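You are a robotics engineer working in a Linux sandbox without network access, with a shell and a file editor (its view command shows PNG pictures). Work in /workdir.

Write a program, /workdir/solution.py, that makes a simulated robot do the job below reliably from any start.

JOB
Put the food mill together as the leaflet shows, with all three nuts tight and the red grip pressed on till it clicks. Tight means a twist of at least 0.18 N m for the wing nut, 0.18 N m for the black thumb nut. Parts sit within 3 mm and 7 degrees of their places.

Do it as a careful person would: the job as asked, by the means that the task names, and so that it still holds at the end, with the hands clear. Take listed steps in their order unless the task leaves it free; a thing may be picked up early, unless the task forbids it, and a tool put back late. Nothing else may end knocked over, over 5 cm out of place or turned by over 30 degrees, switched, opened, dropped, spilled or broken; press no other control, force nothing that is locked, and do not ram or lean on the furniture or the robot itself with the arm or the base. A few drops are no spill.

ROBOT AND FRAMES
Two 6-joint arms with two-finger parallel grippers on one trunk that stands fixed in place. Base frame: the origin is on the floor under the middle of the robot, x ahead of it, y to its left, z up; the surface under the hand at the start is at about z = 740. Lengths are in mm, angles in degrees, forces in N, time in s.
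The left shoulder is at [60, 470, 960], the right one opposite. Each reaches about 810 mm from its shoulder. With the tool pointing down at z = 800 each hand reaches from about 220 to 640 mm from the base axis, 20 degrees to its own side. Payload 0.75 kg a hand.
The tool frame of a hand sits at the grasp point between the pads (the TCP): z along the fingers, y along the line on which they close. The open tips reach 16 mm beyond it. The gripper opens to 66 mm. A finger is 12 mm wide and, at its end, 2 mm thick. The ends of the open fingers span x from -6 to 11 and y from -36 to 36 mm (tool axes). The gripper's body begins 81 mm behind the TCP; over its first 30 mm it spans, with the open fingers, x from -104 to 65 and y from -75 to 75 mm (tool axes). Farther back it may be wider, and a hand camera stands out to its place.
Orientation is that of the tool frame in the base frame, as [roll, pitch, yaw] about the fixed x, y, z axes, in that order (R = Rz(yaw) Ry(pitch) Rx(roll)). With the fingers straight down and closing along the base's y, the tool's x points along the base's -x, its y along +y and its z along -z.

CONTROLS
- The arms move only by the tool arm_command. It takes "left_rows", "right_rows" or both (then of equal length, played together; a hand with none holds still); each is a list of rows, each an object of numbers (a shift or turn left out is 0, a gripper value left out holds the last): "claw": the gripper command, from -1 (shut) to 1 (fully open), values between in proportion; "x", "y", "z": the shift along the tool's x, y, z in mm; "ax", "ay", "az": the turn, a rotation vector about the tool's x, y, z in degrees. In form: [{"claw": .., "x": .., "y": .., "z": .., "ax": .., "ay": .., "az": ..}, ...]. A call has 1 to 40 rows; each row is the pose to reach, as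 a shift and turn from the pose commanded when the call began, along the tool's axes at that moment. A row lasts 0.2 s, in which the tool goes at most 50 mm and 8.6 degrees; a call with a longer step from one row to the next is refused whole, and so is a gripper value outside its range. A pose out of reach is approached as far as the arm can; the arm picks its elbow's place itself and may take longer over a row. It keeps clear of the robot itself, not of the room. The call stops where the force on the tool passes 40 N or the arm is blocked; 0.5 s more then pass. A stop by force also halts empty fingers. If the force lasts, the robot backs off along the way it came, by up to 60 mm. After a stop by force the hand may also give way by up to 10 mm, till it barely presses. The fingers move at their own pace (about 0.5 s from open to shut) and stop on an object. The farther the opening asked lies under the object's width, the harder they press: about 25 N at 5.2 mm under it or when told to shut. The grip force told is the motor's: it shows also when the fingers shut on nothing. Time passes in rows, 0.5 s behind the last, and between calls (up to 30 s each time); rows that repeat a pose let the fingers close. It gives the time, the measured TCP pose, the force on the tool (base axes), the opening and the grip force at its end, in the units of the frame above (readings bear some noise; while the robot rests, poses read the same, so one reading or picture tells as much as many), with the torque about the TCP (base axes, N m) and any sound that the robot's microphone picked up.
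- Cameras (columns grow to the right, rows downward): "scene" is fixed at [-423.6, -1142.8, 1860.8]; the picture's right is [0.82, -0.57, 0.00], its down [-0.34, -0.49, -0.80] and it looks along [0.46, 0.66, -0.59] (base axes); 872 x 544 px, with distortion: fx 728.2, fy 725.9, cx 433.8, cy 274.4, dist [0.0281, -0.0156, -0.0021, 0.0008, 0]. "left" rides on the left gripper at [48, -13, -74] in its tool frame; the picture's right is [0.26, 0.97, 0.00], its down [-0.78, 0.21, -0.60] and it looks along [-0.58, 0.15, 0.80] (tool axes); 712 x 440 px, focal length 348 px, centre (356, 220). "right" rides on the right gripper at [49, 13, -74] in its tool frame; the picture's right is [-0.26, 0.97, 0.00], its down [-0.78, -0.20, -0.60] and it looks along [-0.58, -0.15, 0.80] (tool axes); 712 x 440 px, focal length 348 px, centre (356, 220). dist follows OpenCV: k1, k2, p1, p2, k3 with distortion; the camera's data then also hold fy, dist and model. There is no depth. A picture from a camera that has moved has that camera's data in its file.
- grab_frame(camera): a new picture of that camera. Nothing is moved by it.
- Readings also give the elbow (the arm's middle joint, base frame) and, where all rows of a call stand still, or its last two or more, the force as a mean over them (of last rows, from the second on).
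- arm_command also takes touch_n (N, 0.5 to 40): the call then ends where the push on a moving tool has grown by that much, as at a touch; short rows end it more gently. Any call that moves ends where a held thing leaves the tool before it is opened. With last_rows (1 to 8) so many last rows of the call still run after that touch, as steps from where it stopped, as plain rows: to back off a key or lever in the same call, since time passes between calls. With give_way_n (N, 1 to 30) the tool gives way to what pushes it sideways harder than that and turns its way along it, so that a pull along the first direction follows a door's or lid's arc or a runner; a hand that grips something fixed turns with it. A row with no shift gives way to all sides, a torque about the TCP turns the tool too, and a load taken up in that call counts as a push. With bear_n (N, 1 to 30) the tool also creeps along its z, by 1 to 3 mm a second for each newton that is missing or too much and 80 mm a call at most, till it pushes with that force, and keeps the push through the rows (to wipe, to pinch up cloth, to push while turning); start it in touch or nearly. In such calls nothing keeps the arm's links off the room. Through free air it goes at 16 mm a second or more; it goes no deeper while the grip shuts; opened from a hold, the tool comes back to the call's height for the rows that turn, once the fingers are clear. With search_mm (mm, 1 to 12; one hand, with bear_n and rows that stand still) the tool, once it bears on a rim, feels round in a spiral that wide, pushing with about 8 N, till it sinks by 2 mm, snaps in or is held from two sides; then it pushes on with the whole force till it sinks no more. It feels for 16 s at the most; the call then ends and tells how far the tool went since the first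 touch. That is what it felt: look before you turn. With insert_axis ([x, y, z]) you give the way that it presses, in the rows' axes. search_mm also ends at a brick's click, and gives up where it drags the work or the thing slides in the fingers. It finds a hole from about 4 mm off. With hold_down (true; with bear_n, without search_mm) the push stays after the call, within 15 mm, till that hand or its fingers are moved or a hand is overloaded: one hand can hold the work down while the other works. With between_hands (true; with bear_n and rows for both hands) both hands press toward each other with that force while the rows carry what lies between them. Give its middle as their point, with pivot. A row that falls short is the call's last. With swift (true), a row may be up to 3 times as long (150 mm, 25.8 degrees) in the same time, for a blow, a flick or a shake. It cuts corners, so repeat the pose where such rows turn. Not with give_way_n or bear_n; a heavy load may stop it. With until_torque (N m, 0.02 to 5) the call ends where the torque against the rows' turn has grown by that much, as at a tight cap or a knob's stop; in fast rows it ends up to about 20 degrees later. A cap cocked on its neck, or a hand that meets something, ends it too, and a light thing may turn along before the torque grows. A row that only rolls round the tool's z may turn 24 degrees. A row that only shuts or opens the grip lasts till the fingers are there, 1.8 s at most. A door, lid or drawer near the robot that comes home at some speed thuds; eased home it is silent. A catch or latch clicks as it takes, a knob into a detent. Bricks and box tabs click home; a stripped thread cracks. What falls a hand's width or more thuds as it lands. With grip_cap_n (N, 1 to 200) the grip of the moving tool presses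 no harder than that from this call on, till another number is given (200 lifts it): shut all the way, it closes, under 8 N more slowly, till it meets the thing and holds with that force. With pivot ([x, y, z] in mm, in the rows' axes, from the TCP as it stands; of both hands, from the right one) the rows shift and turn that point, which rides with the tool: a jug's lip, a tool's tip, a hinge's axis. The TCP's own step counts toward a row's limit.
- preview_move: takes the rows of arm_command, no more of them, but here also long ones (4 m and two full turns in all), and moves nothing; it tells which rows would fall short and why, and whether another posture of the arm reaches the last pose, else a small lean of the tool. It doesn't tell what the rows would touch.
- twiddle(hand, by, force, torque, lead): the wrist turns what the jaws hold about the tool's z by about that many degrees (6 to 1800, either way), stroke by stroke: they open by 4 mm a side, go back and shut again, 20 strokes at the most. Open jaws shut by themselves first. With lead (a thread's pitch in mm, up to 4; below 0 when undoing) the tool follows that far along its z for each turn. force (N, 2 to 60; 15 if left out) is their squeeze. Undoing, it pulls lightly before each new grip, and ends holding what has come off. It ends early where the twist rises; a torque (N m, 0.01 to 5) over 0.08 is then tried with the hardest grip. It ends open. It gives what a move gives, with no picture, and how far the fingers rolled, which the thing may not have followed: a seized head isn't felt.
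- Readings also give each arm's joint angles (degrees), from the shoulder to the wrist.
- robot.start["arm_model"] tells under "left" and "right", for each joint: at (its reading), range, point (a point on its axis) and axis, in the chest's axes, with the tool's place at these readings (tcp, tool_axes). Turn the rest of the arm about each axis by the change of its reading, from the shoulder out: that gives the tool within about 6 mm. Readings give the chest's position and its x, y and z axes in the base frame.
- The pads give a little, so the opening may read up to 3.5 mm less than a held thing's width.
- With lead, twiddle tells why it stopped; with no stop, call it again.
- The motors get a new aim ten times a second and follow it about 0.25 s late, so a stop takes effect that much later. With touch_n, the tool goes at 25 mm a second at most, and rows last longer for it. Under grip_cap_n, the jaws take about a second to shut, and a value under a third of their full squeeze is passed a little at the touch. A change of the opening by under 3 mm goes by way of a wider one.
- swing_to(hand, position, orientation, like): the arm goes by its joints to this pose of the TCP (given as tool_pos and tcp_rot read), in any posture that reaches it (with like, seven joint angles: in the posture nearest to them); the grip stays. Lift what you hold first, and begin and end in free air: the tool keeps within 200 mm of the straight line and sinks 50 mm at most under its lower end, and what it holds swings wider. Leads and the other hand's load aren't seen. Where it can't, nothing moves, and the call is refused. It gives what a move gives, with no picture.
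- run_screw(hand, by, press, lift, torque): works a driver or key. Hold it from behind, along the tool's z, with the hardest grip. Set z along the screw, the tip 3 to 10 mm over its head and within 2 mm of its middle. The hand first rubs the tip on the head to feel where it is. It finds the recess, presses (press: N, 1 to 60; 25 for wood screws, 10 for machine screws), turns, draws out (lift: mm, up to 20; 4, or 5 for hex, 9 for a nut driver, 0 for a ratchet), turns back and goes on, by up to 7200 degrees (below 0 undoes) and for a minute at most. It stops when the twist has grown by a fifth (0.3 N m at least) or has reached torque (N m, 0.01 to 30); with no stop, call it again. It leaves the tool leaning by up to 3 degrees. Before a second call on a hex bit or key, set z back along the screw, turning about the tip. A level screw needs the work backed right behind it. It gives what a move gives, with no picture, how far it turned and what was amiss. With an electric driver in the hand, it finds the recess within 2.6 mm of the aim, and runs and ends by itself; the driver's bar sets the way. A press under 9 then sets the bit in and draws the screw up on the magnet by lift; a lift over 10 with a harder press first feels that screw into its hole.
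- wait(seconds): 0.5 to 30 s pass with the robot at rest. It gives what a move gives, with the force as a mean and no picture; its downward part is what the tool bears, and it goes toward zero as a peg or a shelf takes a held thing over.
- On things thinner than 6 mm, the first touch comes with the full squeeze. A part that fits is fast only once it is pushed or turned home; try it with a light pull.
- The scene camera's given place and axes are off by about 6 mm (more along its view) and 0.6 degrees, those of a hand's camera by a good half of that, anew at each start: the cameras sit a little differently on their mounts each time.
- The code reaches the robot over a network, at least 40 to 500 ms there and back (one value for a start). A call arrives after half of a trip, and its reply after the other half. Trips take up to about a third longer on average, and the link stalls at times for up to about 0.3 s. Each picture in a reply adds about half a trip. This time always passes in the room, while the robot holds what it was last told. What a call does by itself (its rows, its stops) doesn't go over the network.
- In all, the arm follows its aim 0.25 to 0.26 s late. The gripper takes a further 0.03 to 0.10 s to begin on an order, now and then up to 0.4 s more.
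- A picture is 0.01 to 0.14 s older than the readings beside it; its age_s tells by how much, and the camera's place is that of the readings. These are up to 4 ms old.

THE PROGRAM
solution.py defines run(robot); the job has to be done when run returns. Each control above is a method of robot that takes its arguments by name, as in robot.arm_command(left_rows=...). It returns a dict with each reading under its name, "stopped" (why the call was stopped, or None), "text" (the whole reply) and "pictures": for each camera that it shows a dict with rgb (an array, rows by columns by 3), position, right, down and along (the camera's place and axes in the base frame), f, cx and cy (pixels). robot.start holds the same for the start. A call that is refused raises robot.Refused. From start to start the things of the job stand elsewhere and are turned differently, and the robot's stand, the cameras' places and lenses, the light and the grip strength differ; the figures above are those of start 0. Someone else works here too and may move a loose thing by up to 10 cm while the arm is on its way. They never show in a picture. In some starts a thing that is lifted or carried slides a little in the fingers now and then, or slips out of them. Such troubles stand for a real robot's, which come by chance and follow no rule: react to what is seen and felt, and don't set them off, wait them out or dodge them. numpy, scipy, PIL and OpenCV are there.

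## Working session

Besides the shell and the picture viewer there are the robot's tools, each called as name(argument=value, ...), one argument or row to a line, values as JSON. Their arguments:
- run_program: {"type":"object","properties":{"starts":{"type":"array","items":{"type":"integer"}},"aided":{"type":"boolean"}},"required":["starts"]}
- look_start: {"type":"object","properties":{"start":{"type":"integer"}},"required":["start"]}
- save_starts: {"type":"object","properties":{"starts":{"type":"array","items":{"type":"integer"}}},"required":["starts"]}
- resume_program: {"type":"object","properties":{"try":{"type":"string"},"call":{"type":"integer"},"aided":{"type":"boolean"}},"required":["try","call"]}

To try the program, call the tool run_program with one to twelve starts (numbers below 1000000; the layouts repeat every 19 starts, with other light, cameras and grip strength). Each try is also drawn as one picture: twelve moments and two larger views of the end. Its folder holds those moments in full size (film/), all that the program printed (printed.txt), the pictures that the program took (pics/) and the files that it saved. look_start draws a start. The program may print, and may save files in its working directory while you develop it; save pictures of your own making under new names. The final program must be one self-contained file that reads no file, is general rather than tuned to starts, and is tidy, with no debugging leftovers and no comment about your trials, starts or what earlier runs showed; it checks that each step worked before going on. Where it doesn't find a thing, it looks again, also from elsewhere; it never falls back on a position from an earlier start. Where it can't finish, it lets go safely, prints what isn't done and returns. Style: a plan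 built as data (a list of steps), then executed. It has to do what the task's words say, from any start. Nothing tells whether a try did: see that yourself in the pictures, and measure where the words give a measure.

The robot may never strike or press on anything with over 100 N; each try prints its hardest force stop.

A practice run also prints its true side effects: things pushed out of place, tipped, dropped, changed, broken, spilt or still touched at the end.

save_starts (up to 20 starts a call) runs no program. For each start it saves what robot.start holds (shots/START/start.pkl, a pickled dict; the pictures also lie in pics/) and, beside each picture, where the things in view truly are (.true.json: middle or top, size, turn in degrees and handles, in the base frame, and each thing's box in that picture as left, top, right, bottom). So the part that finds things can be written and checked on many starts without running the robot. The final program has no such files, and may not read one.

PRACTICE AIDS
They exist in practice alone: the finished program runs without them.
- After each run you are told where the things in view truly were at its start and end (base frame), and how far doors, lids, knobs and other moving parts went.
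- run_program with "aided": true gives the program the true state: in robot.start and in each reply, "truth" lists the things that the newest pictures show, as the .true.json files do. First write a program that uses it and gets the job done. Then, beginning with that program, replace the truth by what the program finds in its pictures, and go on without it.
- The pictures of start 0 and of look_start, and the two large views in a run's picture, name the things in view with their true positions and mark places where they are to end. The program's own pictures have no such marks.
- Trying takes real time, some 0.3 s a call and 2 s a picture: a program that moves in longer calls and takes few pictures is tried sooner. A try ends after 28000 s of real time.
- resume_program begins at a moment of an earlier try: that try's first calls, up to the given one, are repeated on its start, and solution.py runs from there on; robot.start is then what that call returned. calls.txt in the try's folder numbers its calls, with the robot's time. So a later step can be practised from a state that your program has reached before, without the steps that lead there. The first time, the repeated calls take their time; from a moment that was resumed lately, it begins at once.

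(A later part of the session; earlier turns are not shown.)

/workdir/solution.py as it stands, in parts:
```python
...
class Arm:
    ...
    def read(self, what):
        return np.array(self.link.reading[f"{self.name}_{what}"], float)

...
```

```bash
cd /workdir && cat src/i_job.py
```

```text
# ---------------------------------------------------------------- handling a part

# How a part goes on the mill. seat: its pose in the frame of base, or any that is turned by a multiple of `step`.
# depth: how far it slides on. home: the height over the seat at which it is surely on; up to slack higher it may be.
# thread, torque: how far a nut is screwed on from that seat, and how tightly.
Fitting = namedtuple("Fitting", "part base seat depth step home slack thread torque clicks",
                     defaults=(15, 1.0, 2.5, 0.0, 0.0, False))
NUT, NUT_OPENING = {"depth": 6, "home": 2.6, "slack": 0.9, "torque": 0.18}, 44.0


def seat_of(bench, fitting):
    return bench.things[fitting.base].pose @ fitting.seat


def back_off(arm, mm=APPROACH):
    arm.glide(arm.drawn_in(arm.tool() @ shift(z=-mm)))


def shut_on(bench, part, way):
    """Brings the open hand round a part, after a last look at it, and shuts it."""
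    arm, part.pose = way.arm, way.start
    bench.go(arm, part.pose @ way.grasp @ shift(z=-APPROACH), way.opening)
    views, others, doubt = [arm.look()], bench.scenery(part), spread((1, 1, 0.3), (0.5, 0.5, 1.5))
    starts = [part.pose] + scan(views, part.shape, [part.pose], grid(6, 1, (-1.5, 0, 1.5)), 1, 1, others)
    fit = best_fit([align(views, part.shape, start, doubt, 1.5, others) for start in starts])
    if fit.share > 0.3:
        part.pose = fit.pose
    elif fit.length > 150:
        raise Trouble(f"the {part.name} has moved")
    tool = part.pose @ way.grasp
    arm.glide(tool, 6)
    arm.settle(16 * Z, apply(tool, 16 * Z), 1.2, 1.2)
    arm.set_fingers(0)
    if not -4.5 < arm.opening - way.hold.width < 2:
        arm.set_fingers(way.opening)
        raise Trouble(f"the fingers did not shut on the {part.name} as they should")
    held = shift(z=way.hold.height)
    planned = inverse(way.grasp) @ held
    off = difference(inverse(arm.tool()) @ part.pose @ held, planned)
    arm.grip = arm.taken = nudged(planned, off * (1, 0, 1, 0, 1, 0)) @ inverse(held)
    arm.load, arm.hold, arm.origin, part.pose = part, way.hold, part.pose, None


def take(bench, part, way):
    shut_on(bench, part, way)
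    way.arm.glide(way.arm.drawn_in(shift(z=LIFT) @ way.arm.tool()), 6)
    bench.check_grip(way.arm)


def let_go(arm, opening):
    arm.relax()
    arm.load.pose, arm.load = arm.tool() @ arm.grip, None
    arm.set_fingers(opening)
    back_off(arm)


def set_down(bench, arm, target, opening):
    bench.go(arm, shift(z=20) @ target @ inverse(arm.grip))
    bench.check_grip(arm)
    tool = target @ inverse(arm.grip)
    if clearance(hand(tool, opening), bench.obstacles(), 0) < -3:
        tool = target @ inverse(arm.taken)
    arm.glide(shift(z=-1) @ tool, 5)
    let_go(arm, opening)


def relay(bench, part, way):
    if way is None:
        raise Trouble(f"no hand can take the {part.name} as it lies")
    take(bench, part, way)
    set_down(bench, way.arm, way.target, way.release)


def lay_aside(bench, arm):
    """Sets the load down on a free spot, in the best way that the grip allows, or else where it came from."""
    planner = Planner(bench, arm.load)
    for drop, (_, rest, _) in product((0, 5), ways_to_rest(arm.load)):
        poses, costs = planner.resting_places(rest)
        tools = shift(z=drop + 3) @ poses @ inverse(arm.grip)
        costs = costs + planner.costs(arm, tools) + np.linalg.norm(tools[:, :3, 3] - arm.tool()[:3, 3], axis=1) / 200
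        choice = planner.roomiest(tools, costs + bench.whim(len(costs)), arm.hold.width)
        if choice:
            return set_down(bench, arm, shift(z=drop) @ poses[choice.index], choice.opening)
    set_down(bench, arm, arm.origin, arm.hold.width + 8)


def recover(bench, trouble):
    """Brings both hands clear and empty after something has gone wrong."""
    for arm in bench.arms:
        if arm.load and (isinstance(trouble, Slipped) or arm.opening < arm.hold.width - 5):
            arm.load.last_seen, arm.load = arm.tool()[:3, 3], None
        if arm.load:
            arm.glide(arm.drawn_in(shift(z=20) @ arm.tool()), 6)
            lay_aside(bench, arm)
        elif clearance(arm.bulk(arm.tool()), bench.obstacles(), 12) < 12:
            arm.set_fingers(min(arm.opening + 16, FULL_OPENING) if arm.read("grip_force") > 5 and arm.opening > 1.5 else None)
            back_off(arm)


def lower(arm, seat, fitting):
    """Lowers the load on to its seat; whether it got there.

    Where it catches it is slid round in a spiral, then dabbed down along a wider one. As the soft arm
    is pushed down on something it drifts outward, which is allowed for.
    """
    def place():
        return (inverse(seat) @ arm.tool() @ arm.grip)[:3, 3]

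    def move(offset, z, push=0.0):
        tool = frame(-push * (Z + 0.4 * outward)) @ seat @ centre @ offset @ shift(z=z) @ inverse(arm.grip)
        if allowed(arm.joints_for(tool)):
            arm.glide(tool, 4)
        return place()[2]

    outward = unit((seat[:3, 3] - shoulder(arm.side)) * (1, 1, 0))
    twist = 30 / arm.load.shape.radius if fitting.step > 15 else 0
    centre, spacing, spin = np.eye(4), 0.85, np.eye(4)
    aim = height = fitting.depth + 4
    while aim > fitting.home - 3:
        aim = max(aim - (9 if height < aim + 1.5 else 3), fitting.home - 3.5)
        height = caught = move(spin, aim)
        if caught > max(aim + 3, fitting.home):
            dabs = 24 if caught > fitting.home + fitting.slack and not fitting.clicks else 0
            for number, k in enumerate([*range(1, 13), *range(1, dabs + 1)]):
                spin = turn(Z, twist * min(k, 12) * np.sin(1.3 * k))
                offset = frame(apply(turn(Z, 137 * k), spacing * k ** 0.5 * X)) @ spin
                if number >= 12:
                    move(offset, caught + 1.5)
                aim = height = move(offset, caught, push=4)
                if height < max(caught - 2, fitting.home):
                    centre, spacing = shift(*place()[:2]), 0.6
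                    break
            else:
                break
    return height < fitting.home + fitting.slack


def press(bench, arm, opening):
    """Presses the load on, a little harder each time, till it clicks, and then eases it back.

    In between it is let go, to settle on its pin.
    """
    start = arm.tool()
    for steps in (10, 9, 12):
        for _ in range(steps):
            if not bench.link.clicked:
                arm.play([backward(arm.side, shift(z=-1.3) @ forward(arm.side, arm.aim)[0])])
        if bench.link.clicked:
            return arm.glide(frame((*start[:2, 3], arm.tool()[2, 3] + 4.5), start[:3, :3]), 2)
        arm.relax()
        arm.set_fingers(opening)
        arm.set_fingers(0)


def insert(bench, way, fitting):
    """Carries the load over its seat and lowers it home. Where it does not go on, it is lifted and aimed anew.

    The crank swings along with a grip that is slid on its pin, so the grip is aimed a little to either side in turn.
    """
    arm, base, depth = way.arm, bench.things[fitting.base], fitting.depth
    seats, bench.link.clicked = fitting.seat @ spins(fitting.step if fitting.step > 15 else 1), False

    def tool(height, aside=0.0):
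        tools = base.pose @ shift(y=aside, z=height) @ seats @ inverse(arm.grip)
        return tools[np.linalg.norm((tools - way.target @ way.grasp)[:, :3, :3], axis=(1, 2)).argmin()]

    def look_from(pose):
        bench.go(arm, pose)
        view = bench.check_grip(arm)
        bench.follow_mill(view)
        if base is not bench.hopper:
            bench.refit_on_mill([view], base, turns=30 * (base.kind == "crank"))

    def is_on():
        view = bench.check_grip(arm)
        if fitting.clicks:
            bench.refit_on_mill([view], base, turns=30)
        sits = inverse(seat_of(bench, fitting)) @ arm.tool() @ arm.grip
        return np.hypot(*sits[:2, 3]) < 7 and sits[2, 3] < fitting.home + fitting.slack + 1.5 and tilt(sits) < 15

    look_from(arm.drawn_in(tool(max(depth + 35, TABLE_Z + RIM_Z + 25 - way.target[2, 3]))))
    for aside in (0, 1.7, -1.7, 0, 3.4, -3.4) if fitting.clicks else (0, 0):
        look_from(tool(depth + HOVER))
        if not allowed(arm.joints_for(tool(0))) or clearance(hand(tool(0), arm.opening), bench.obstacles(), 0) < -1.5:
            raise Trouble(f"the {arm.load.name} has slid too far in the fingers")
        aimed, above = tool(0, aside) @ arm.grip, tool(depth + HOVER, aside)
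        arm.glide(tool(depth + 4, aside), 4)
        arm.settle(arm.grip[:3, 3], apply(aimed, (depth + 4) * Z))
        if lower(arm, aimed, fitting) and is_on():
            if fitting.clicks:
                press(bench, arm, way.release)
            return let_go(arm, way.release)
        arm.glide(above, 6)
    raise Trouble(f"the {arm.load.name} did not go on to its seat")


def look_at_seat(bench, part, fitting):
    """Views of the part's seat, in which the mill and what may have turned on it are found anew."""
    views = bench.look_at_mill(apply(seat_of(bench, fitting), part.shape.middle[2] * Z), max(part.shape.radius, 70))
    for turning in [thing for thing in bench.mill() if thing.kind in ("paddle", "crank")][-1:]:
        bench.refit_on_mill(views, turning, turns=180 if turning.kind == "crank" or bench.failures > 1 else 20)
    return views


def inspect(bench, part, fitting):
    """Looks how the part sits, in the frame of its seat; None if it is not there, not even cocked."""
    views = look_at_seat(bench, part, fitting)
    seat, others, doubt = seat_of(bench, fitting), bench.scenery(part), spread((1.5, 1.5, 3), (3, 3, 5))
    start = seat if part.pose is None else seat @ turn(Z, heading((inverse(seat) @ part.pose)[:3, 0]))
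    period = max(KINDS[part.kind].period, 1)
    poses = [start @ turn(Z, yaw) for yaw in range(0, period, 3)]
    found = scan(views, part.shape, poses, grid(3, 1.5, np.arange(-1.5 - fitting.thread, 15, 1.5)), 1.5, 3, others)
    fit = best_fit([align(views, part.shape, pose, doubt, 1.5, others) for pose in [start] + found], lead=0.03)
    if fit.share < 0.36:
        poses = [seat @ shift(z=fitting.depth) @ spin @ turn(X, slant) @ inverse(spin) @ turn(Z, yaw)
                 for spin, slant, yaw in product(spins(30), (15, 30, 45, 60), range(0, period, 20))]
        found = scan(views, part.shape, poses, grid(8, 2, range(-6, 7, 2)), 2, 6, others)
        fit = best_fit([fit] + [align(views, part.shape, pose, spread(3, 8), 2, others) for pose in found], lead=0.12)
    if fit.share < 0.3:
        part.pose, part.last_seen, part.fitted = None, seat[:3, 3], False
        return None
    part.pose = fit.pose
    return inverse(seat) @ fit.pose


# ---------------------------------------------------------------- the steps

def look_round(bench):
    """Calibrates the arms on the boards and the hopper, and finds everything."""
    boards, high = [bench.things[f"{arm.name} board"] for arm in bench.arms], []
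    for thing in bench.things.values():
        thing.pose = None
    for arm, board in zip(bench.arms, boards):
        arm.errors[:] = 0
        views = bench.survey(arm, HIGH_VIEWS)
        fit_mount(arm, views)
        high += views
    for arm, board in zip(bench.arms, boards):
        board.pose = guess_board([view for view in high if view.arm is arm][:4], arm.side)
    calibrate(bench.arms, high, boards, (50, 50, 40, 30, 20, 14, 10, 6), by_colour=True)
    if min(calibrate(bench.arms, high, boards, (5, 4, 3, 2, 1.5))) < FOUND:
        raise Trouble("the boards were not made out")
    bench.hopper.pose = find_hopper(showing(high, np.array([480, 50, TABLE_Z + RIM_Z]), 8), (480, 50), 240).pose
    bench.things["leaflet"].pose = find_leaflet(high, scenery([bench.hopper])).pose
    views = high + [view for arm in bench.arms[::-1] for view in bench.survey(arm, LOW_VIEWS)]
    calibrate(bench.arms, views, boards + [bench.hopper], (5, 3, 2))
    bench.refit_mill(showing(views, bench.hopper.pose[:3, 3] + RIM_Z * Z, 6))
    if min(calibrate(bench.arms, views, boards + [bench.hopper], (3, 2, 1.5, 1.2, 1.2))) < FOUND:
        raise Trouble("the hopper was not made out")
    bench.find_loose(views)
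    pegs = [board.pose @ turn(Z, yaw) @ PEG_PLACE for board in boards for yaw in (0, 180)]
    peg = best_fit([align(showing(views, pose[:3, 3], 5), SHAPES["peg"], pose, spread(0.3, 0.1), 0.5, scenery(bench.loose())) for pose in pegs])
    bench.things["peg"].pose = peg.pose if peg.share > 0.3 else None


def slide_hopper(bench, path):
    """Takes the hopper by its rim and slides it along the path."""
    arm, grasp = plan_drag(bench, path)
    bench.go(arm, path[0] @ grasp @ shift(z=-50), 40)
    bench.follow_mill(arm.look())
    arm.glide(bench.hopper.pose @ grasp, 8)
    arm.set_fingers(0)
    if not 0.8 < arm.opening < 8:
        raise Trouble("the fingers missed the hopper's rim")
    goal = path[-1]
    for _ in range(3):
        try:
            arm.follow([arm.joints_for(pose @ grasp) for pose in path], 6)
        finally:
            bench.move_mill(stood(arm.tool() @ inverse(grasp)))
        bench.track_swing(arm.look(), apply(arm.tool(), 8 * Z))
        path = between(path[-1], stood(goal @ inverse(bench.hopper.pose) @ path[-1]), 5, 2)
        if (np.linalg.norm(difference(goal, bench.hopper.pose) / spread(5, 4)) < 1
                or not allowed(arm.joints_for(path[-1] @ grasp))):
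            break
    arm.relax()
    arm.set_fingers(40)
    back_off(arm, 50)
    bench.look_at_mill(bench.hopper.pose[:3, 3] + RIM_Z * Z, 160)


def stand_hopper(bench, elsewhere=False):
    """Slides the hopper to where the hands can turn its nuts. Parts in its way, or too close to it, are laid elsewhere."""
    arrivals, shunned = 0, [bench.hopper.pose] * elsewhere
    for _ in range(12):
        path, goal, in_the_way = plan_hopper(bench, 1.5 * arrivals, shunned)
        in_the_way += [part for part in bench.loose() if part.pose is not None and np.linalg.norm(part.middle - goal[:3, 3]) < 260
                       and not Planner(bench, part, goal).can_take()]
        if in_the_way:
            part = in_the_way[0]
            bench.locate(part)
            swept = grown(footprint([(bench.hopper.shape, pose) for pose in [*path, goal]]), 12)
            way = Planner(bench, part).relay(keep_off=swept)
            if way is None:
                slide_hopper(bench, plan_parking(bench, part))
                bench.locate(part)
                way = Planner(bench, part).relay(keep_off=swept)
            relay(bench, part, way)
        elif len(path) > 1:
            slide_hopper(bench, path)
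            arrivals += np.allclose(path[-1], goal)
        else:
            return
    raise Trouble("the hopper did not come to its place")


def choose_way(bench, part, fitting):
    """The way to bring the part to its seat; it is set down in between, or the mill is moved, as often as that needs."""
    relayed = False
    for _ in range(6):
        bench.locate(part)
        planner, seats = Planner(bench, part), seat_of(bench, fitting) @ spins(fitting.step)
        way = planner.carry(part.pose, seats, lift=fitting.depth + HOVER)
        hopeful = not relayed or tilt(part.pose) > 6
        detour = planner.relay(seats, fitting.depth + HOVER) if hopeful and (way is None or way.cost > 7) else None
        relayed = detour is not None
        if way and not (detour and detour.cost + 2 < way.cost):
            return way
        if detour:
            relay(bench, part, detour)
        else:
            stand_hopper(bench, elsewhere=True)
    raise Trouble(f"the {part.name} could not be brought into a good grip")


def sits_well(bench, part, fitting):
    """Looks whether the part is in its place."""
    sits = inspect(bench, part, fitting)
    off, high = (7, 7) if fitting.clicks else (2.5, 3.5) if fitting.thread else (2.5, 2.5)
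    part.fitted = bool(sits is not None and np.hypot(*sits[:2, 3]) < off and sits[2, 3] < high
                       and (apply(sits, part.shape.corners) - part.shape.corners)[:, 2].max() < high + 2.5
                       and (fitting.step <= 15 or abs(wrapped(heading(sits[:3, 0]), fitting.step)) < 7)
                       and (bench.link.clicked or not fitting.clicks))
    if part.fitted:
        part.pose = flush(part.pose, seat_of(bench, fitting) @ shift(z=np.clip(sits[2, 3], -fitting.thread, 0)))
    return part.fitted


def put_on(bench, fitting):
    """Fits a part on to the mill. After a mishap there it may be in its place already."""
    part = bench.things[fitting.part]
    place = part.middle if part.pose is not None else part.last_seen
    if bench.failures and place is not None and np.linalg.norm((place - seat_of(bench, fitting)[:3, 3])[:2]) < 45:
        if sits_well(bench, part, fitting):
            return
    elif bench.failures:
        look_at_seat(bench, part, fitting)
    way = choose_way(bench, part, fitting)
    if fitting.clicks and np.linalg.norm(difference(part.pose, seat_of(bench, fitting))[:3]) < 9:
        shut_on(bench, part, way)
        press(bench, way.arm, way.opening)
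        let_go(way.arm, way.opening)
    else:
        take(bench, part, way)
        insert(bench, way, fitting)
    if not sits_well(bench, part, fitting):
        unheard = fitting.clicks and not bench.link.clicked
        raise Trouble(f"the {part.name} " + ("was not heard to click" if unheard else "does not sit in its place"))


def pair_nuts(bench, *fittings):
    """Settles which of two like nuts goes on which stud."""
    def cost(nut, fitting):
        seat = seat_of(bench, fitting)
        way = Planner(bench, nut).carry(nut.pose, seat @ spins(15))
        return way.cost if way else 9 + (1 + tilt(nut.pose) / 30) * reach_cost(bench.nearest(nut.middle), seat[None, :3, 3])[0]

    first, second = (bench.things[fitting.part] for fitting in fittings)
    for nut in (first, second):
        if nut.pose is None:
            bench.search(nut)
    if sum(map(cost, (second, first), fittings)) < sum(map(cost, (first, second), fittings)):
        first.pose, second.pose = second.pose, first.pose


def screw_down(arm, nut, torque, level):
    """Turns a nut stroke by stroke, with the tool at that level, till it resists with more than the torque."""
    period, width = KINDS[nut.kind].period, KINDS[nut.kind].holds[0].width
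    stroke = period or 280
    idle, near, best, stalled = [0.04], False, 0.0, 0

    def left_to_turn():
        return stroke / 2 + arm.side * np.degrees(arm.joints()[5])

    arm.set_fingers(0)
    for _ in range(int(11 * 360 / stroke)):
        if not -4.5 < arm.opening - width < 3:
            raise Trouble(f"the fingers did not shut on the {nut.name} as they should")
        while left_to_turn() > 6:
            if near:
                arm.roll(5, rests=2)
                twist = arm.read("wrist_torque")[2] - np.median(idle)
                best, stalled = (twist, 0) if twist > best + 0.015 else (best, stalled + 1)
                if best > torque + 0.1 or stalled > 8 and best > torque + 0.05:
                    return
                near = stalled < 9 or twist > 0.07
            elif arm.roll(left_to_turn(), 0.8, until_torque=0.08):
                idle.append(arm.read("wrist_torque")[2])
                break
            else:
                near, best, stalled = True, 0.0, 0
        arm.roll(-stroke, np.clip(0.7 * (arm.tool()[2, 3] - level), -1.5, 1.5) - 0.8 * (not near), NUT_OPENING)
    raise Trouble(f"the {nut.name} does not get tight")


def tighten(bench, nut, fitting):
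    """Screws down a nut that sits on its thread. The other hand holds back a crank that would turn along."""
    period, on_crank = KINDS[nut.kind].period, fitting.base == "crank"

    def end_seat():
        return seat_of(bench, fitting) @ shift(z=-fitting.thread)

    def tool():
        tools = frame((*nut.pose[:2, 3], end_seat()[2, 3] + 19.5)) @ turn(Z, heading(nut.pose[:3, 0])) @ spins(period or 10) @ DOWN
        wrists = -arm.side * np.degrees(backward(arm.side, tools)[:, 5] - arm.errors[5])
        return tools[abs(wrapped(wrists + (75 if period else 140))).argmin()]

    for elsewhere in (False, True, True):
        if elsewhere:
            stand_hopper(bench, elsewhere)
        strains = [upright_strain(arm, [nut.pose[:3, 3] + 40 * Z])[0] for arm in bench.arms]
        arm, other = (bench.arms[k] for k in np.argsort(strains))
        post = plan_post(bench, other, tool()) if on_crank else None
        if np.isfinite(min(strains)) and not (on_crank and post is None):
            break
    else:
        raise Trouble(f"the hands can't get at the {nut.name}")
    if on_crank:
        bench.go(other, shift(z=40) @ post, 0)
        other.glide(post, 6)
        other.settle(16 * Z, apply(post, 16 * Z), 1.5)
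        other.relax()
    else:
        bench.park(other)
    bench.travel(arm, arm.drawn_in(tool() @ shift(z=-APPROACH)), NUT_OPENING)
    view = arm.look()
    view.cover(other.bulk(other.tool()))
    bench.follow_mill(view)
    bench.refit_on_mill([view], nut)
    arm.glide(tool(), 6)
    arm.settle(16 * Z, apply(tool(), 16 * Z), 0.7, 1)
    arm.relax()
    screw_down(arm, nut, fitting.torque, tool()[2, 3])
    arm.set_fingers(NUT_OPENING)
    arm.glide(arm.drawn_in(shift(z=APPROACH) @ arm.tool()))
    if on_crank:
        bench.park(arm)
        other.glide(shift(z=40) @ other.tool())
    sits = inspect(bench, nut, fitting)
    if sits is None or sits[2, 3] > 3 - fitting.thread:
        raise Trouble(f"the {nut.name} is not down on its seat")
    nut.pose = flush(nut.pose, end_seat())


def screw_on(bench, fitting):
    nut = bench.things[fitting.part]
    if not (nut.fitted and sits_well(bench, nut, fitting)):
        put_on(bench, fitting)
    tighten(bench, nut, fitting)


def stand_clear(bench):
    for arm in sorted(bench.arms, key=lambda arm: -arm.tool()[2, 3]):
        bench.park(arm)


# ---------------------------------------------------------------- the plan

Step = namedtuple("Step", "title action fittings")
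ATTEMPTS = 8
WING_NUTS = [Fitting(f"{which} wing nut", "hopper", shift(y=y, z=126), thread=6, **NUT)
             for which, y in (("first", -STUD_Y), ("second", STUD_Y))]

PLAN = [
    Step("find the parts", look_round, []),
    Step("stand the hopper within reach", stand_hopper, []),
    Step("lay the disc in the hopper", put_on, [Fitting("disc", "hopper", shift(z=LEDGE_Z), depth=8)]),
    Step("set the paddle on the disc", put_on, [Fitting("paddle", "disc", shift(z=3.2), depth=16)]),
    Step("slip the sleeve on the shaft", put_on, [Fitting("sleeve", "paddle", shift(z=22.3), depth=80)]),
    Step("lay the bar over shaft and studs", put_on, [Fitting("bar", "hopper", shift(z=RIM_Z) @ turn(Z, 90), depth=37, step=180)]),
    Step("choose a stud for each wing nut", pair_nuts, WING_NUTS),
    Step("screw on the first wing nut", screw_on, WING_NUTS[:1]),
    Step("screw on the second wing nut", screw_on, WING_NUTS[1:]),
    Step("set the crank on the square", put_on, [Fitting("crank", "paddle", shift(z=77), depth=25, step=90)]),
    Step("screw on the thumb nut", screw_on, [Fitting("thumb nut", "crank", shift(z=19.2), thread=5, **NUT)]),
    Step("press the grip on", put_on, [Fitting("grip", "crank", shift(x=CRANK_ARM, z=8.3), depth=16, home=6, clicks=True)]),
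    Step("take the hands away", stand_clear, []),
]


def carry_out(bench, step):
    """Tries a step till it has worked; whether it has."""
    bench.shunned = []
    for bench.failures in range(ATTEMPTS):
        try:
            step.action(bench, *step.fittings)
            return True
        except Trouble as trouble:
            print(f"{step.title}: {trouble}")
            bench.shunned += [arm.tool() for arm in bench.arms]
            for _ in range(3):
                try:
                    recover(bench, trouble)
                    break
                except Trouble as further:
                    print(f"while getting clear: {further}")
                    trouble = further
    return False


def run(robot):
    bench = Bench(robot)
    for number, step in enumerate(PLAN):
        if not carry_out(bench, step):
            carry_out(bench, PLAN[-1])
            print("Not done: " + "; ".join(step.title for step in PLAN[number:-1]))
            return
    print("The food mill is put together.")
```

```bash
cd /workdir && cat src/a_geometry.py src/d_arm.py
```

```text
"""Puts the food mill together.

The parts are found by fitting their outlines to the pictures of the two hand cameras. The same
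fits calibrate the arms, whose readings are some degrees off. PLAN, at the end, lists the steps.
"""
import re
from collections import namedtuple
from dataclasses import dataclass
from functools import cache, cached_property
from itertools import product

import cv2
import numpy as np
from scipy.ndimage import gaussian_filter
from scipy.optimize import least_squares
from scipy.spatial import ConvexHull
from scipy.spatial.distance import cdist
from scipy.spatial.transform import Rotation

TABLE_Z = 740.0
SIDES = {"left": 1, "right": -1}
X, Y, Z = np.eye(3)


class Trouble(Exception):
    """A step, or one attempt at it, did not work."""


class Slipped(Trouble):
    """What a hand held has left it."""


# ---------------------------------------------------------------- poses (4 x 4 matrices; mm)

def unit(v):
    return v / np.maximum(np.linalg.norm(v, axis=-1, keepdims=True), 1e-12)


def rotation(vector):
    return cv2.Rodrigues(np.asarray(vector, float))[0]


def rotation_vector(matrix):
    return Rotation.from_matrix(matrix[:3, :3]).as_rotvec()


def frame(place=(0, 0, 0), axes=None):
    pose = np.eye(4)
    pose[:3, 3] = place
    if axes is not None:
        pose[:3, :3] = axes
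    return pose


def shift(x=0.0, y=0.0, z=0.0):
    return frame((x, y, z))


def turn(axis, degrees):
    return frame(axes=rotation(axis * np.radians(degrees)))


def inverse(pose):
    return np.linalg.inv(pose)


def apply(pose, points):
    return np.asarray(points, float) @ pose[:3, :3].T + pose[:3, 3]


def carried(poses, points):
    """The points, placed by each of a stack of poses."""
    return points @ poses[..., :3, :3].swapaxes(-1, -2) + poses[..., None, :3, 3]


def nudged(pose, step):
    """The pose shifted by step[:3] and turned about its own origin by step[3:] (outer axes)."""
    return frame(pose[:3, 3] + step[:3], rotation(step[3:]) @ pose[:3, :3])


def difference(pose, start):
    return np.r_[pose[:3, 3] - start[:3, 3], rotation_vector(pose[:3, :3] @ start[:3, :3].T)]


def lever(arm):
    """Carries a small shift and turn over to a point that lies `arm` farther on."""
    matrix = np.eye(6)
    matrix[:3, 3:] = np.cross(arm, np.eye(3))
    return matrix


def spread(mm, degrees):
    return np.r_[np.broadcast_to(mm, 3), np.radians(np.broadcast_to(degrees, 3))]


def angle_between(a, b):
    return np.degrees(np.arccos(np.clip(unit(a) @ unit(b), -1, 1)))


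def tilt(pose):
    return angle_between(pose[:3, 2], Z)


def heading(vector):
    return np.degrees(np.arctan2(vector[1], vector[0]))


def wrapped(degrees, period=360):
    return (degrees + period / 2) % period - period / 2


def levelled(pose):
    """The pose stood upright by the shortest turn."""
    axis = unit(np.cross(pose[:3, 2], Z) + 1e-9 * X)
    return nudged(pose, np.r_[0, 0, 0, axis * np.radians(tilt(pose))])


@cache
def spins(step):
    return np.array([turn(Z, yaw) for yaw in range(0, 360, step)])


DOWN = turn(Y, 180)


def pointing(yaw, pitch=0.0):
    """Tool axes: fingers down, then leaning by pitch towards yaw, with the camera behind them."""
    return turn(Z, yaw) @ turn(Y, -pitch) @ DOWN


# ---------------------------------------------------------------- the arms' kinematics

ELBOW_OFFSET, UPPER_ARM, FOREARM, HAND = 59.55, 300.0, 300.0, 199.8
JOINT_RANGE = np.radians([[-170, -100, 35, -168, 13, -172], [170, 67, 170, 168, 122, 172]])
EASY_RANGE = np.radians([[-150, -85, 52, -130, 30, -150], [150, 55, 150, 130, 110, 150]])


def shoulder(side):
    return np.array([60.0, 470.0 * side, 960.0])


def forward(side, q):
    """The tool's pose, and a point on and the axis of each joint."""
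    links = ((0, 0, 0), (0, 0, 0), (ELBOW_OFFSET, 0, UPPER_ARM), (0, 0, 0), (0, 0, FOREARM), (0, 0, 0))
    place, axes, points, directions = shoulder(side), np.eye(3), [], []
    for link, axis, angle in zip(links, (-side * Z, Y, Y, -side * Z, Y, -side * Z), q):
        place = place + axes @ link
        points.append(place)
        directions.append(axes @ axis)
        axes = axes @ rotation(axis * angle)
    return frame(place + HAND * axes[:, 2], axes), np.array(points), np.array(directions)


def backward(side, tool):
    """Joint angles (elbow up) for a pose of the tool, or for a stack of poses; the nearest if out of reach."""
    x, y, z = np.moveaxis(tool[..., :3, 3] - HAND * tool[..., :3, 2] - shoulder(side), -1, 0)
    upper, crook = np.hypot(ELBOW_OFFSET, UPPER_ARM), np.arctan2(ELBOW_OFFSET, UPPER_ARM)
    bend = np.arccos(np.clip((x * x + y * y + z * z - upper ** 2 - FOREARM ** 2) / (2 * upper * FOREARM), -1, 1))
    swing = np.arctan2(y, x)
    slope = np.arctan2(np.hypot(x, y), z) - np.arctan2(FOREARM * np.sin(bend), upper + FOREARM * np.cos(bend)) + bend
    x, y, z = np.moveaxis(tool[..., :3, :3], (-2, -1), (0, 1))
    out, across = x * np.cos(swing) + y * np.sin(swing), y * np.cos(swing) - x * np.sin(swing)
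    under, along = out * np.cos(slope) - z * np.sin(slope), out * np.sin(slope) + z * np.cos(slope)
    return np.stack([-side * swing, slope - bend - crook, bend + crook, -side * np.arctan2(across[2], under[2]),
                     np.arccos(np.clip(along[2], -1, 1)), -side * np.arctan2(along[1], -along[0])], -1)


def jacobian(place, points, directions):
    return np.vstack([np.cross(directions, place - points).T, directions.T])


def weight_torques(tool, points, directions):
    """Roughly what the arm's own weight asks of each joint (N m)."""
    masses = ((2, 0.8, (points[1] + points[2]) / 2), (3, 0.8, (points[2] + points[4]) / 2),
              (6, 1.0, points[4] + 80 * tool[:3, 2]))
    return sum((np.arange(6) < upto) * -9.81e-3 * kg * jacobian(at, points, directions)[2] for upto, kg, at in masses)


# ---------------------------------------------------------------- one arm

FULL_OPENING = 66.0
ARM_DOUBT = np.r_[np.radians([2, 1.5, 1.5, 4, 4, 2]), np.radians([0, 0.08, 0.15, 0.2, 0.2, 0]) + 1e-6,
                  spread(12, 0.12), spread(4, 0.35)]


class Link:
    """The robot, its newest readings, and whether a snap fit was last heard to close rather than to pop open."""

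    def __init__(self, robot):
        self.robot, self.reading, self.clicked = robot, robot.start, False

    def call(self, control, **arguments):
        try:
            reply = getattr(self.robot, control)(**arguments)
        except self.robot.Refused as refusal:
            raise Trouble(f"{control} was refused: {refusal}") from None
        if "left_tool_pos" in reply:
            self.reading = reply
        for sound in re.findall(r"snap|click|pop", "".join(re.findall(r"^heard.*", reply.get("text", ""), re.MULTILINE))):
            self.clicked = sound != "pop"
        return reply


def slackness(side, joints):
    """How far each joint's aim lies from the joint at rest, and how much farther it must lead to move it."""
    load = weight_torques(*forward(side, joints))
    return (np.radians(load * [0, -0.135, -0.115, -0.4, -0.4, 0]),
            np.radians([0.135, 0.2 + 0.075 * abs(load[1]), 0.33, 0.18, 0.22, 0.125]))


def between(start, end, mm, degrees):
    """Poses from after start up to end, no farther apart than that."""
    step = difference(end, start)
    count = int(max(np.linalg.norm(step[:3]) / mm, np.degrees(np.linalg.norm(step[3:])) / degrees)) + 1
    return [nudged(start, step * k / count) for k in range(1, count + 1)]


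def claw(opening):
    return float(np.clip(2 * opening / FULL_OPENING - 1, -1, 1))


def allowed(joints):
    return ((joints > JOINT_RANGE[0]) & (joints < JOINT_RANGE[1])).all(-1)


class Arm:
    """An arm as it truly stands: its readings, put right by the errors that calibration has found.

    errors: the joints' offsets and their sag, the stand's shift and turn, the camera's shift and turn.
    aim: the joint angles last commanded; only a guess while the arm is `adrift` after a stop.
    load, hold, origin: the part in the fingers, where they hold it, and the pose from which they took it.
    taken, grip: its pose in the tool frame as it was taken, and as it was last seen.
    """

    def __init__(self, link, name):
        self.link, self.name, self.side = link, name, SIDES[name]
        self.errors = np.zeros(len(ARM_DOUBT))
        self.aim, self.adrift = self.joints(), True
        self.load = self.hold = self.origin = self.taken = self.grip = None
        camera = link.reading["pictures"][name]
        axes = Rotation.from_matrix(np.array([camera["right"], camera["down"], camera["along"]]).T).as_matrix()
        self.given_mount = inverse(self.read_pose()) @ frame(camera["position"], axes)

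    def read(self, what):
        return np.array(self.link.reading[f"{self.name}_{what}"], float)

    @property
    def opening(self):
        return float(self.read("opening"))

    def read_pose(self):
        return frame(self.read("tool_pos"), Rotation.from_euler("xyz", self.read("tcp_rot"), degrees=True).as_matrix())

    def joints(self):
        return backward(self.side, self.read_pose())

    def stand(self):
        return frame(shoulder(self.side) + self.errors[12:15], rotation(self.errors[15:18])) @ frame(-shoulder(self.side))

    def bent(self, joints):
        return self.errors[:6] + self.errors[6:12] * weight_torques(*forward(self.side, joints))

    def tool_at(self, joints):
        return self.stand() @ forward(self.side, joints + self.bent(joints))[0]

    def tool(self):
        return self.tool_at(self.joints())

    def tool_slopes(self, joints):
        tool, points, directions = forward(self.side, joints + self.bent(joints))
        slopes = jacobian(tool[:3, 3], points, directions)
        return np.hstack([slopes, slopes * weight_torques(tool, points, directions),
                          lever(tool[:3, 3] - shoulder(self.side)), np.zeros((6, 6))])

    def mount(self):
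        return nudged(self.given_mount, self.errors[18:])

    def bulk(self, tool, opening=None):
        """The hand and its load, with the tool at that pose."""
        load = [(self.load.shape, tool @ self.grip)] if self.load else []
        return hand(tool, self.opening if opening is None else opening) + load

    def joints_for(self, tool):
        """The readings at which the tool truly has this pose."""
        true = backward(self.side, inverse(self.stand()) @ tool)
        return true - self.bent(true - self.errors[:6])

    def strain(self, tools):
        """How awkward each of these poses is for the arm; infinite if it has too little room to move there."""
        true = backward(self.side, inverse(self.stand()) @ tools)
        joints = true - self.errors[:6]
        used = ((joints - EASY_RANGE[:, None]) / (JOINT_RANGE - EASY_RANGE)[:, None]).max(0).clip(0)
        feasible = (used < 0.86).all(-1) & (true[..., 2] > JOINT_RANGE[0, 2])
        return np.where(feasible, 3 * (used ** 2).sum(-1) + 0.05 * joints[..., 5] ** 2, np.inf)

    def drawn_in(self, tool):
        """The pose, moved level towards the shoulder as far as is needed to reach it with ease."""
        for _ in range(40):
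            if self.joints_for(tool)[2] > JOINT_RANGE[0, 2] + 0.06:
                break
            tool = frame(5 * unit((shoulder(self.side) - apply(tool, -HAND * Z)) * (1, 1, 0))) @ tool
        return tool

    def rows(self, aims, opening):
        back, rows = inverse(forward(self.side, self.aim)[0]), []
        for aim in aims:
            step = back @ forward(self.side, aim)[0]
            rows.append(dict(zip(("x", "y", "z", "ax", "ay", "az"), np.r_[step[:3, 3], np.degrees(rotation_vector(step))].tolist())))
            if opening is not None:
                rows[-1]["claw"] = claw(opening)
        return rows

    def command(self, rows, aim, **options):
        """Sends rows that end at these joint angles. False if they ended at the torque asked for."""
        reply = self.link.call("arm_command", **{f"{self.name}_rows": rows}, **options)
        stop = reply["stopped"] or ("out of reach" if "approached as far" in reply["text"] else None)
        moved = not np.allclose(aim, self.aim)
        self.aim, self.adrift = (self.joints(), True) if stop else (aim, self.adrift)
        stop = stop if moved else reply["stopped"]
        if stop and "left the tool" in stop:
            raise Slipped(f"something slipped out of the {self.name} hand")
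        if stop and "torque grew" not in stop:
            raise Trouble(f"the {self.name} arm stopped: {stop}")
        return not stop

    def play(self, aims, opening=None):
        """Sends the joints' aims, one a row."""
        for first in range(0, len(aims), 20):
            batch = aims[first:first + 20]
            self.command(self.rows(batch, opening), batch[-1])

    def paced(self, aims, pace):
        """The way through these aims, cut into rows of at most `pace` mm."""
        aims, lengths = np.array([self.aim] + aims), [0.0]
        for start, end in zip(aims, aims[1:]):
            tool, points, directions = forward(self.side, (start + end) / 2)
            speed = jacobian(tool[:3, 3], points, directions) @ (end - start)
            lengths.append(max(np.linalg.norm(speed[:3]) / pace, np.degrees(np.linalg.norm(speed[3:])) / min(6.5, pace), 1e-3))
        ends = np.cumsum(lengths)
        marks = np.linspace(0, ends[-1], int(ends[-1]) + 2)[1:]
        return list(np.transpose([np.interp(marks, ends, angles) for angles in aims.T]))

    def follow(self, path, pace, opening=None):
        """Takes the joints along a path of readings, leading each by the lag that its friction causes."""
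        if not allowed(np.array(path[-1])):
            raise Trouble(f"a pose is out of the {self.name} arm's reach")
        start, aims, gone = self.joints(), [], np.zeros(6)
        sag, friction = slackness(self.side, start)
        way = np.clip((self.aim - start - sag) / friction, -1, 1)
        for before, joints in zip([start] + path, path):
            step = joints - before
            gone = np.where(gone * step >= 0, gone + step, step)
            way = np.where(abs(gone) > 0.0008, np.sign(gone), way)
            sag, friction = slackness(self.side, joints)
            aims += [before + sag + way * friction] * (not aims) + [joints + sag + way * friction]
        self.play(self.paced(aims, pace), opening)

    def line(self, start, end):
        return [self.joints_for(pose) for pose in between(start, end, 12, 4)]

    def glide(self, tool, pace=10.0, opening=None):
        self.follow(self.line(self.tool(), tool), pace, opening)

    def settle(self, point, target, within=0.8, height=1.5, tries=6):
        """Brings a point of the tool to target. The wrist, which moves only in jerks, is left as it stands."""
        for _ in range(tries):
            joints, place = self.joints(), apply(self.tool(), point)
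            miss, (sag, friction) = target - place, slackness(self.side, joints)
            if np.hypot(*miss[:2]) < within and abs(miss[2]) < height:
                return
            slopes = jacobian(place, *forward(self.side, joints)[1:])[:3]
            used = [0, 1, 2] if abs(miss[2]) > 0.8 * height else [0, 2]
            step = np.zeros(6)
            step[used] = np.linalg.solve(slopes[:len(used), used], miss[:len(used)]).clip(-0.02, 0.02)
            way = np.sign(step) * (abs(step) * np.linalg.norm(slopes, axis=0) > 0.5 * within)
            lead = np.clip(way * (self.aim - joints - sag), 0.5 * friction, friction + 0.004)
            self.play([np.where(way, joints + sag + way * (lead + 0.7 * abs(step)), self.aim)])

    def roll(self, degrees, feed=0.0, opening=None, rests=0, **options):
        """Turns the tool about its own axis (clockwise if positive) while it advances by feed, then rests some rows.

        With an opening, the fingers open that far for the turn and shut again after it.
        """
        shares = np.linspace(0, 1, int(abs(degrees) / (22 if opening else 15)) + 2)
        first, *rows = [{"az": float(degrees * part), "z": float(feed * part)} for part in shares]
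        if opening:
            rows = [{**first, "claw": claw(opening)}] * 2 + rows + rows[-1:] + [{**rows[-1], "claw": -1}] * 3
        aim = backward(self.side, forward(self.side, self.aim)[0] @ shift(z=feed) @ turn(Z, degrees))
        return self.command(rows + rows[-1:] * rests, aim, **options)

    def relax(self):
        """Takes all push off the joints."""
        self.play(self.paced([self.joints() + slackness(self.side, self.joints())[0]], 10))

    def anchor(self):
        """Makes the commanded pose a known one. The hand has to be in free air."""
        aim = self.joints()
        self.link.call("swing_to", hand=self.name, position=self.read("tool_pos").tolist(),
                       orientation=self.read("tcp_rot").tolist(), like=self.read("joint angles").tolist())
        self.aim, self.adrift = aim, False

    def set_fingers(self, opening):
        self.play([self.aim] * 4, opening)

    def look(self):
        return View(self.link.call("grab_frame", camera=self.name)["pictures"][self.name], self)
```

```bash
cd /workdir && cat dev/build.py && python dev/build.py && python -c "import ast;ast.parse(open('solution.py').read())" && wc solution.py
```

```text
# build.py [final] | [last=N] [resume=RUN:STEP] [attempts=N]
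import glob,sys,pickle
A=dict((a.split('=')+[''])[:2] for a in sys.argv[1:])
s=''.join(open(f).read() for f in sorted(glob.glob('/workdir/src/*.py')))
if 'final' not in A:
    t=open('/workdir/dev/trace.py').read()
    if 'last' in A: t=t.replace('LAST = 99','LAST = '+A['last'])
    if 'attempts' in A: t+='ATTEMPTS = '+A['attempts']+'\n'
    if 'resume' in A:
        r,k=A['resume'].split(':'); t=t.replace('RESUME = None',f'RESUME = ({r!r}, {k})')
        print('call',pickle.load(open(f'/workdir/runs/{r}/state{k}.pkl','rb'))['n'])
    s+=t
compile(s,'solution.py','exec'); open('/workdir/solution.py','w').write(s)
  2423  15306 125840 solution.py
```

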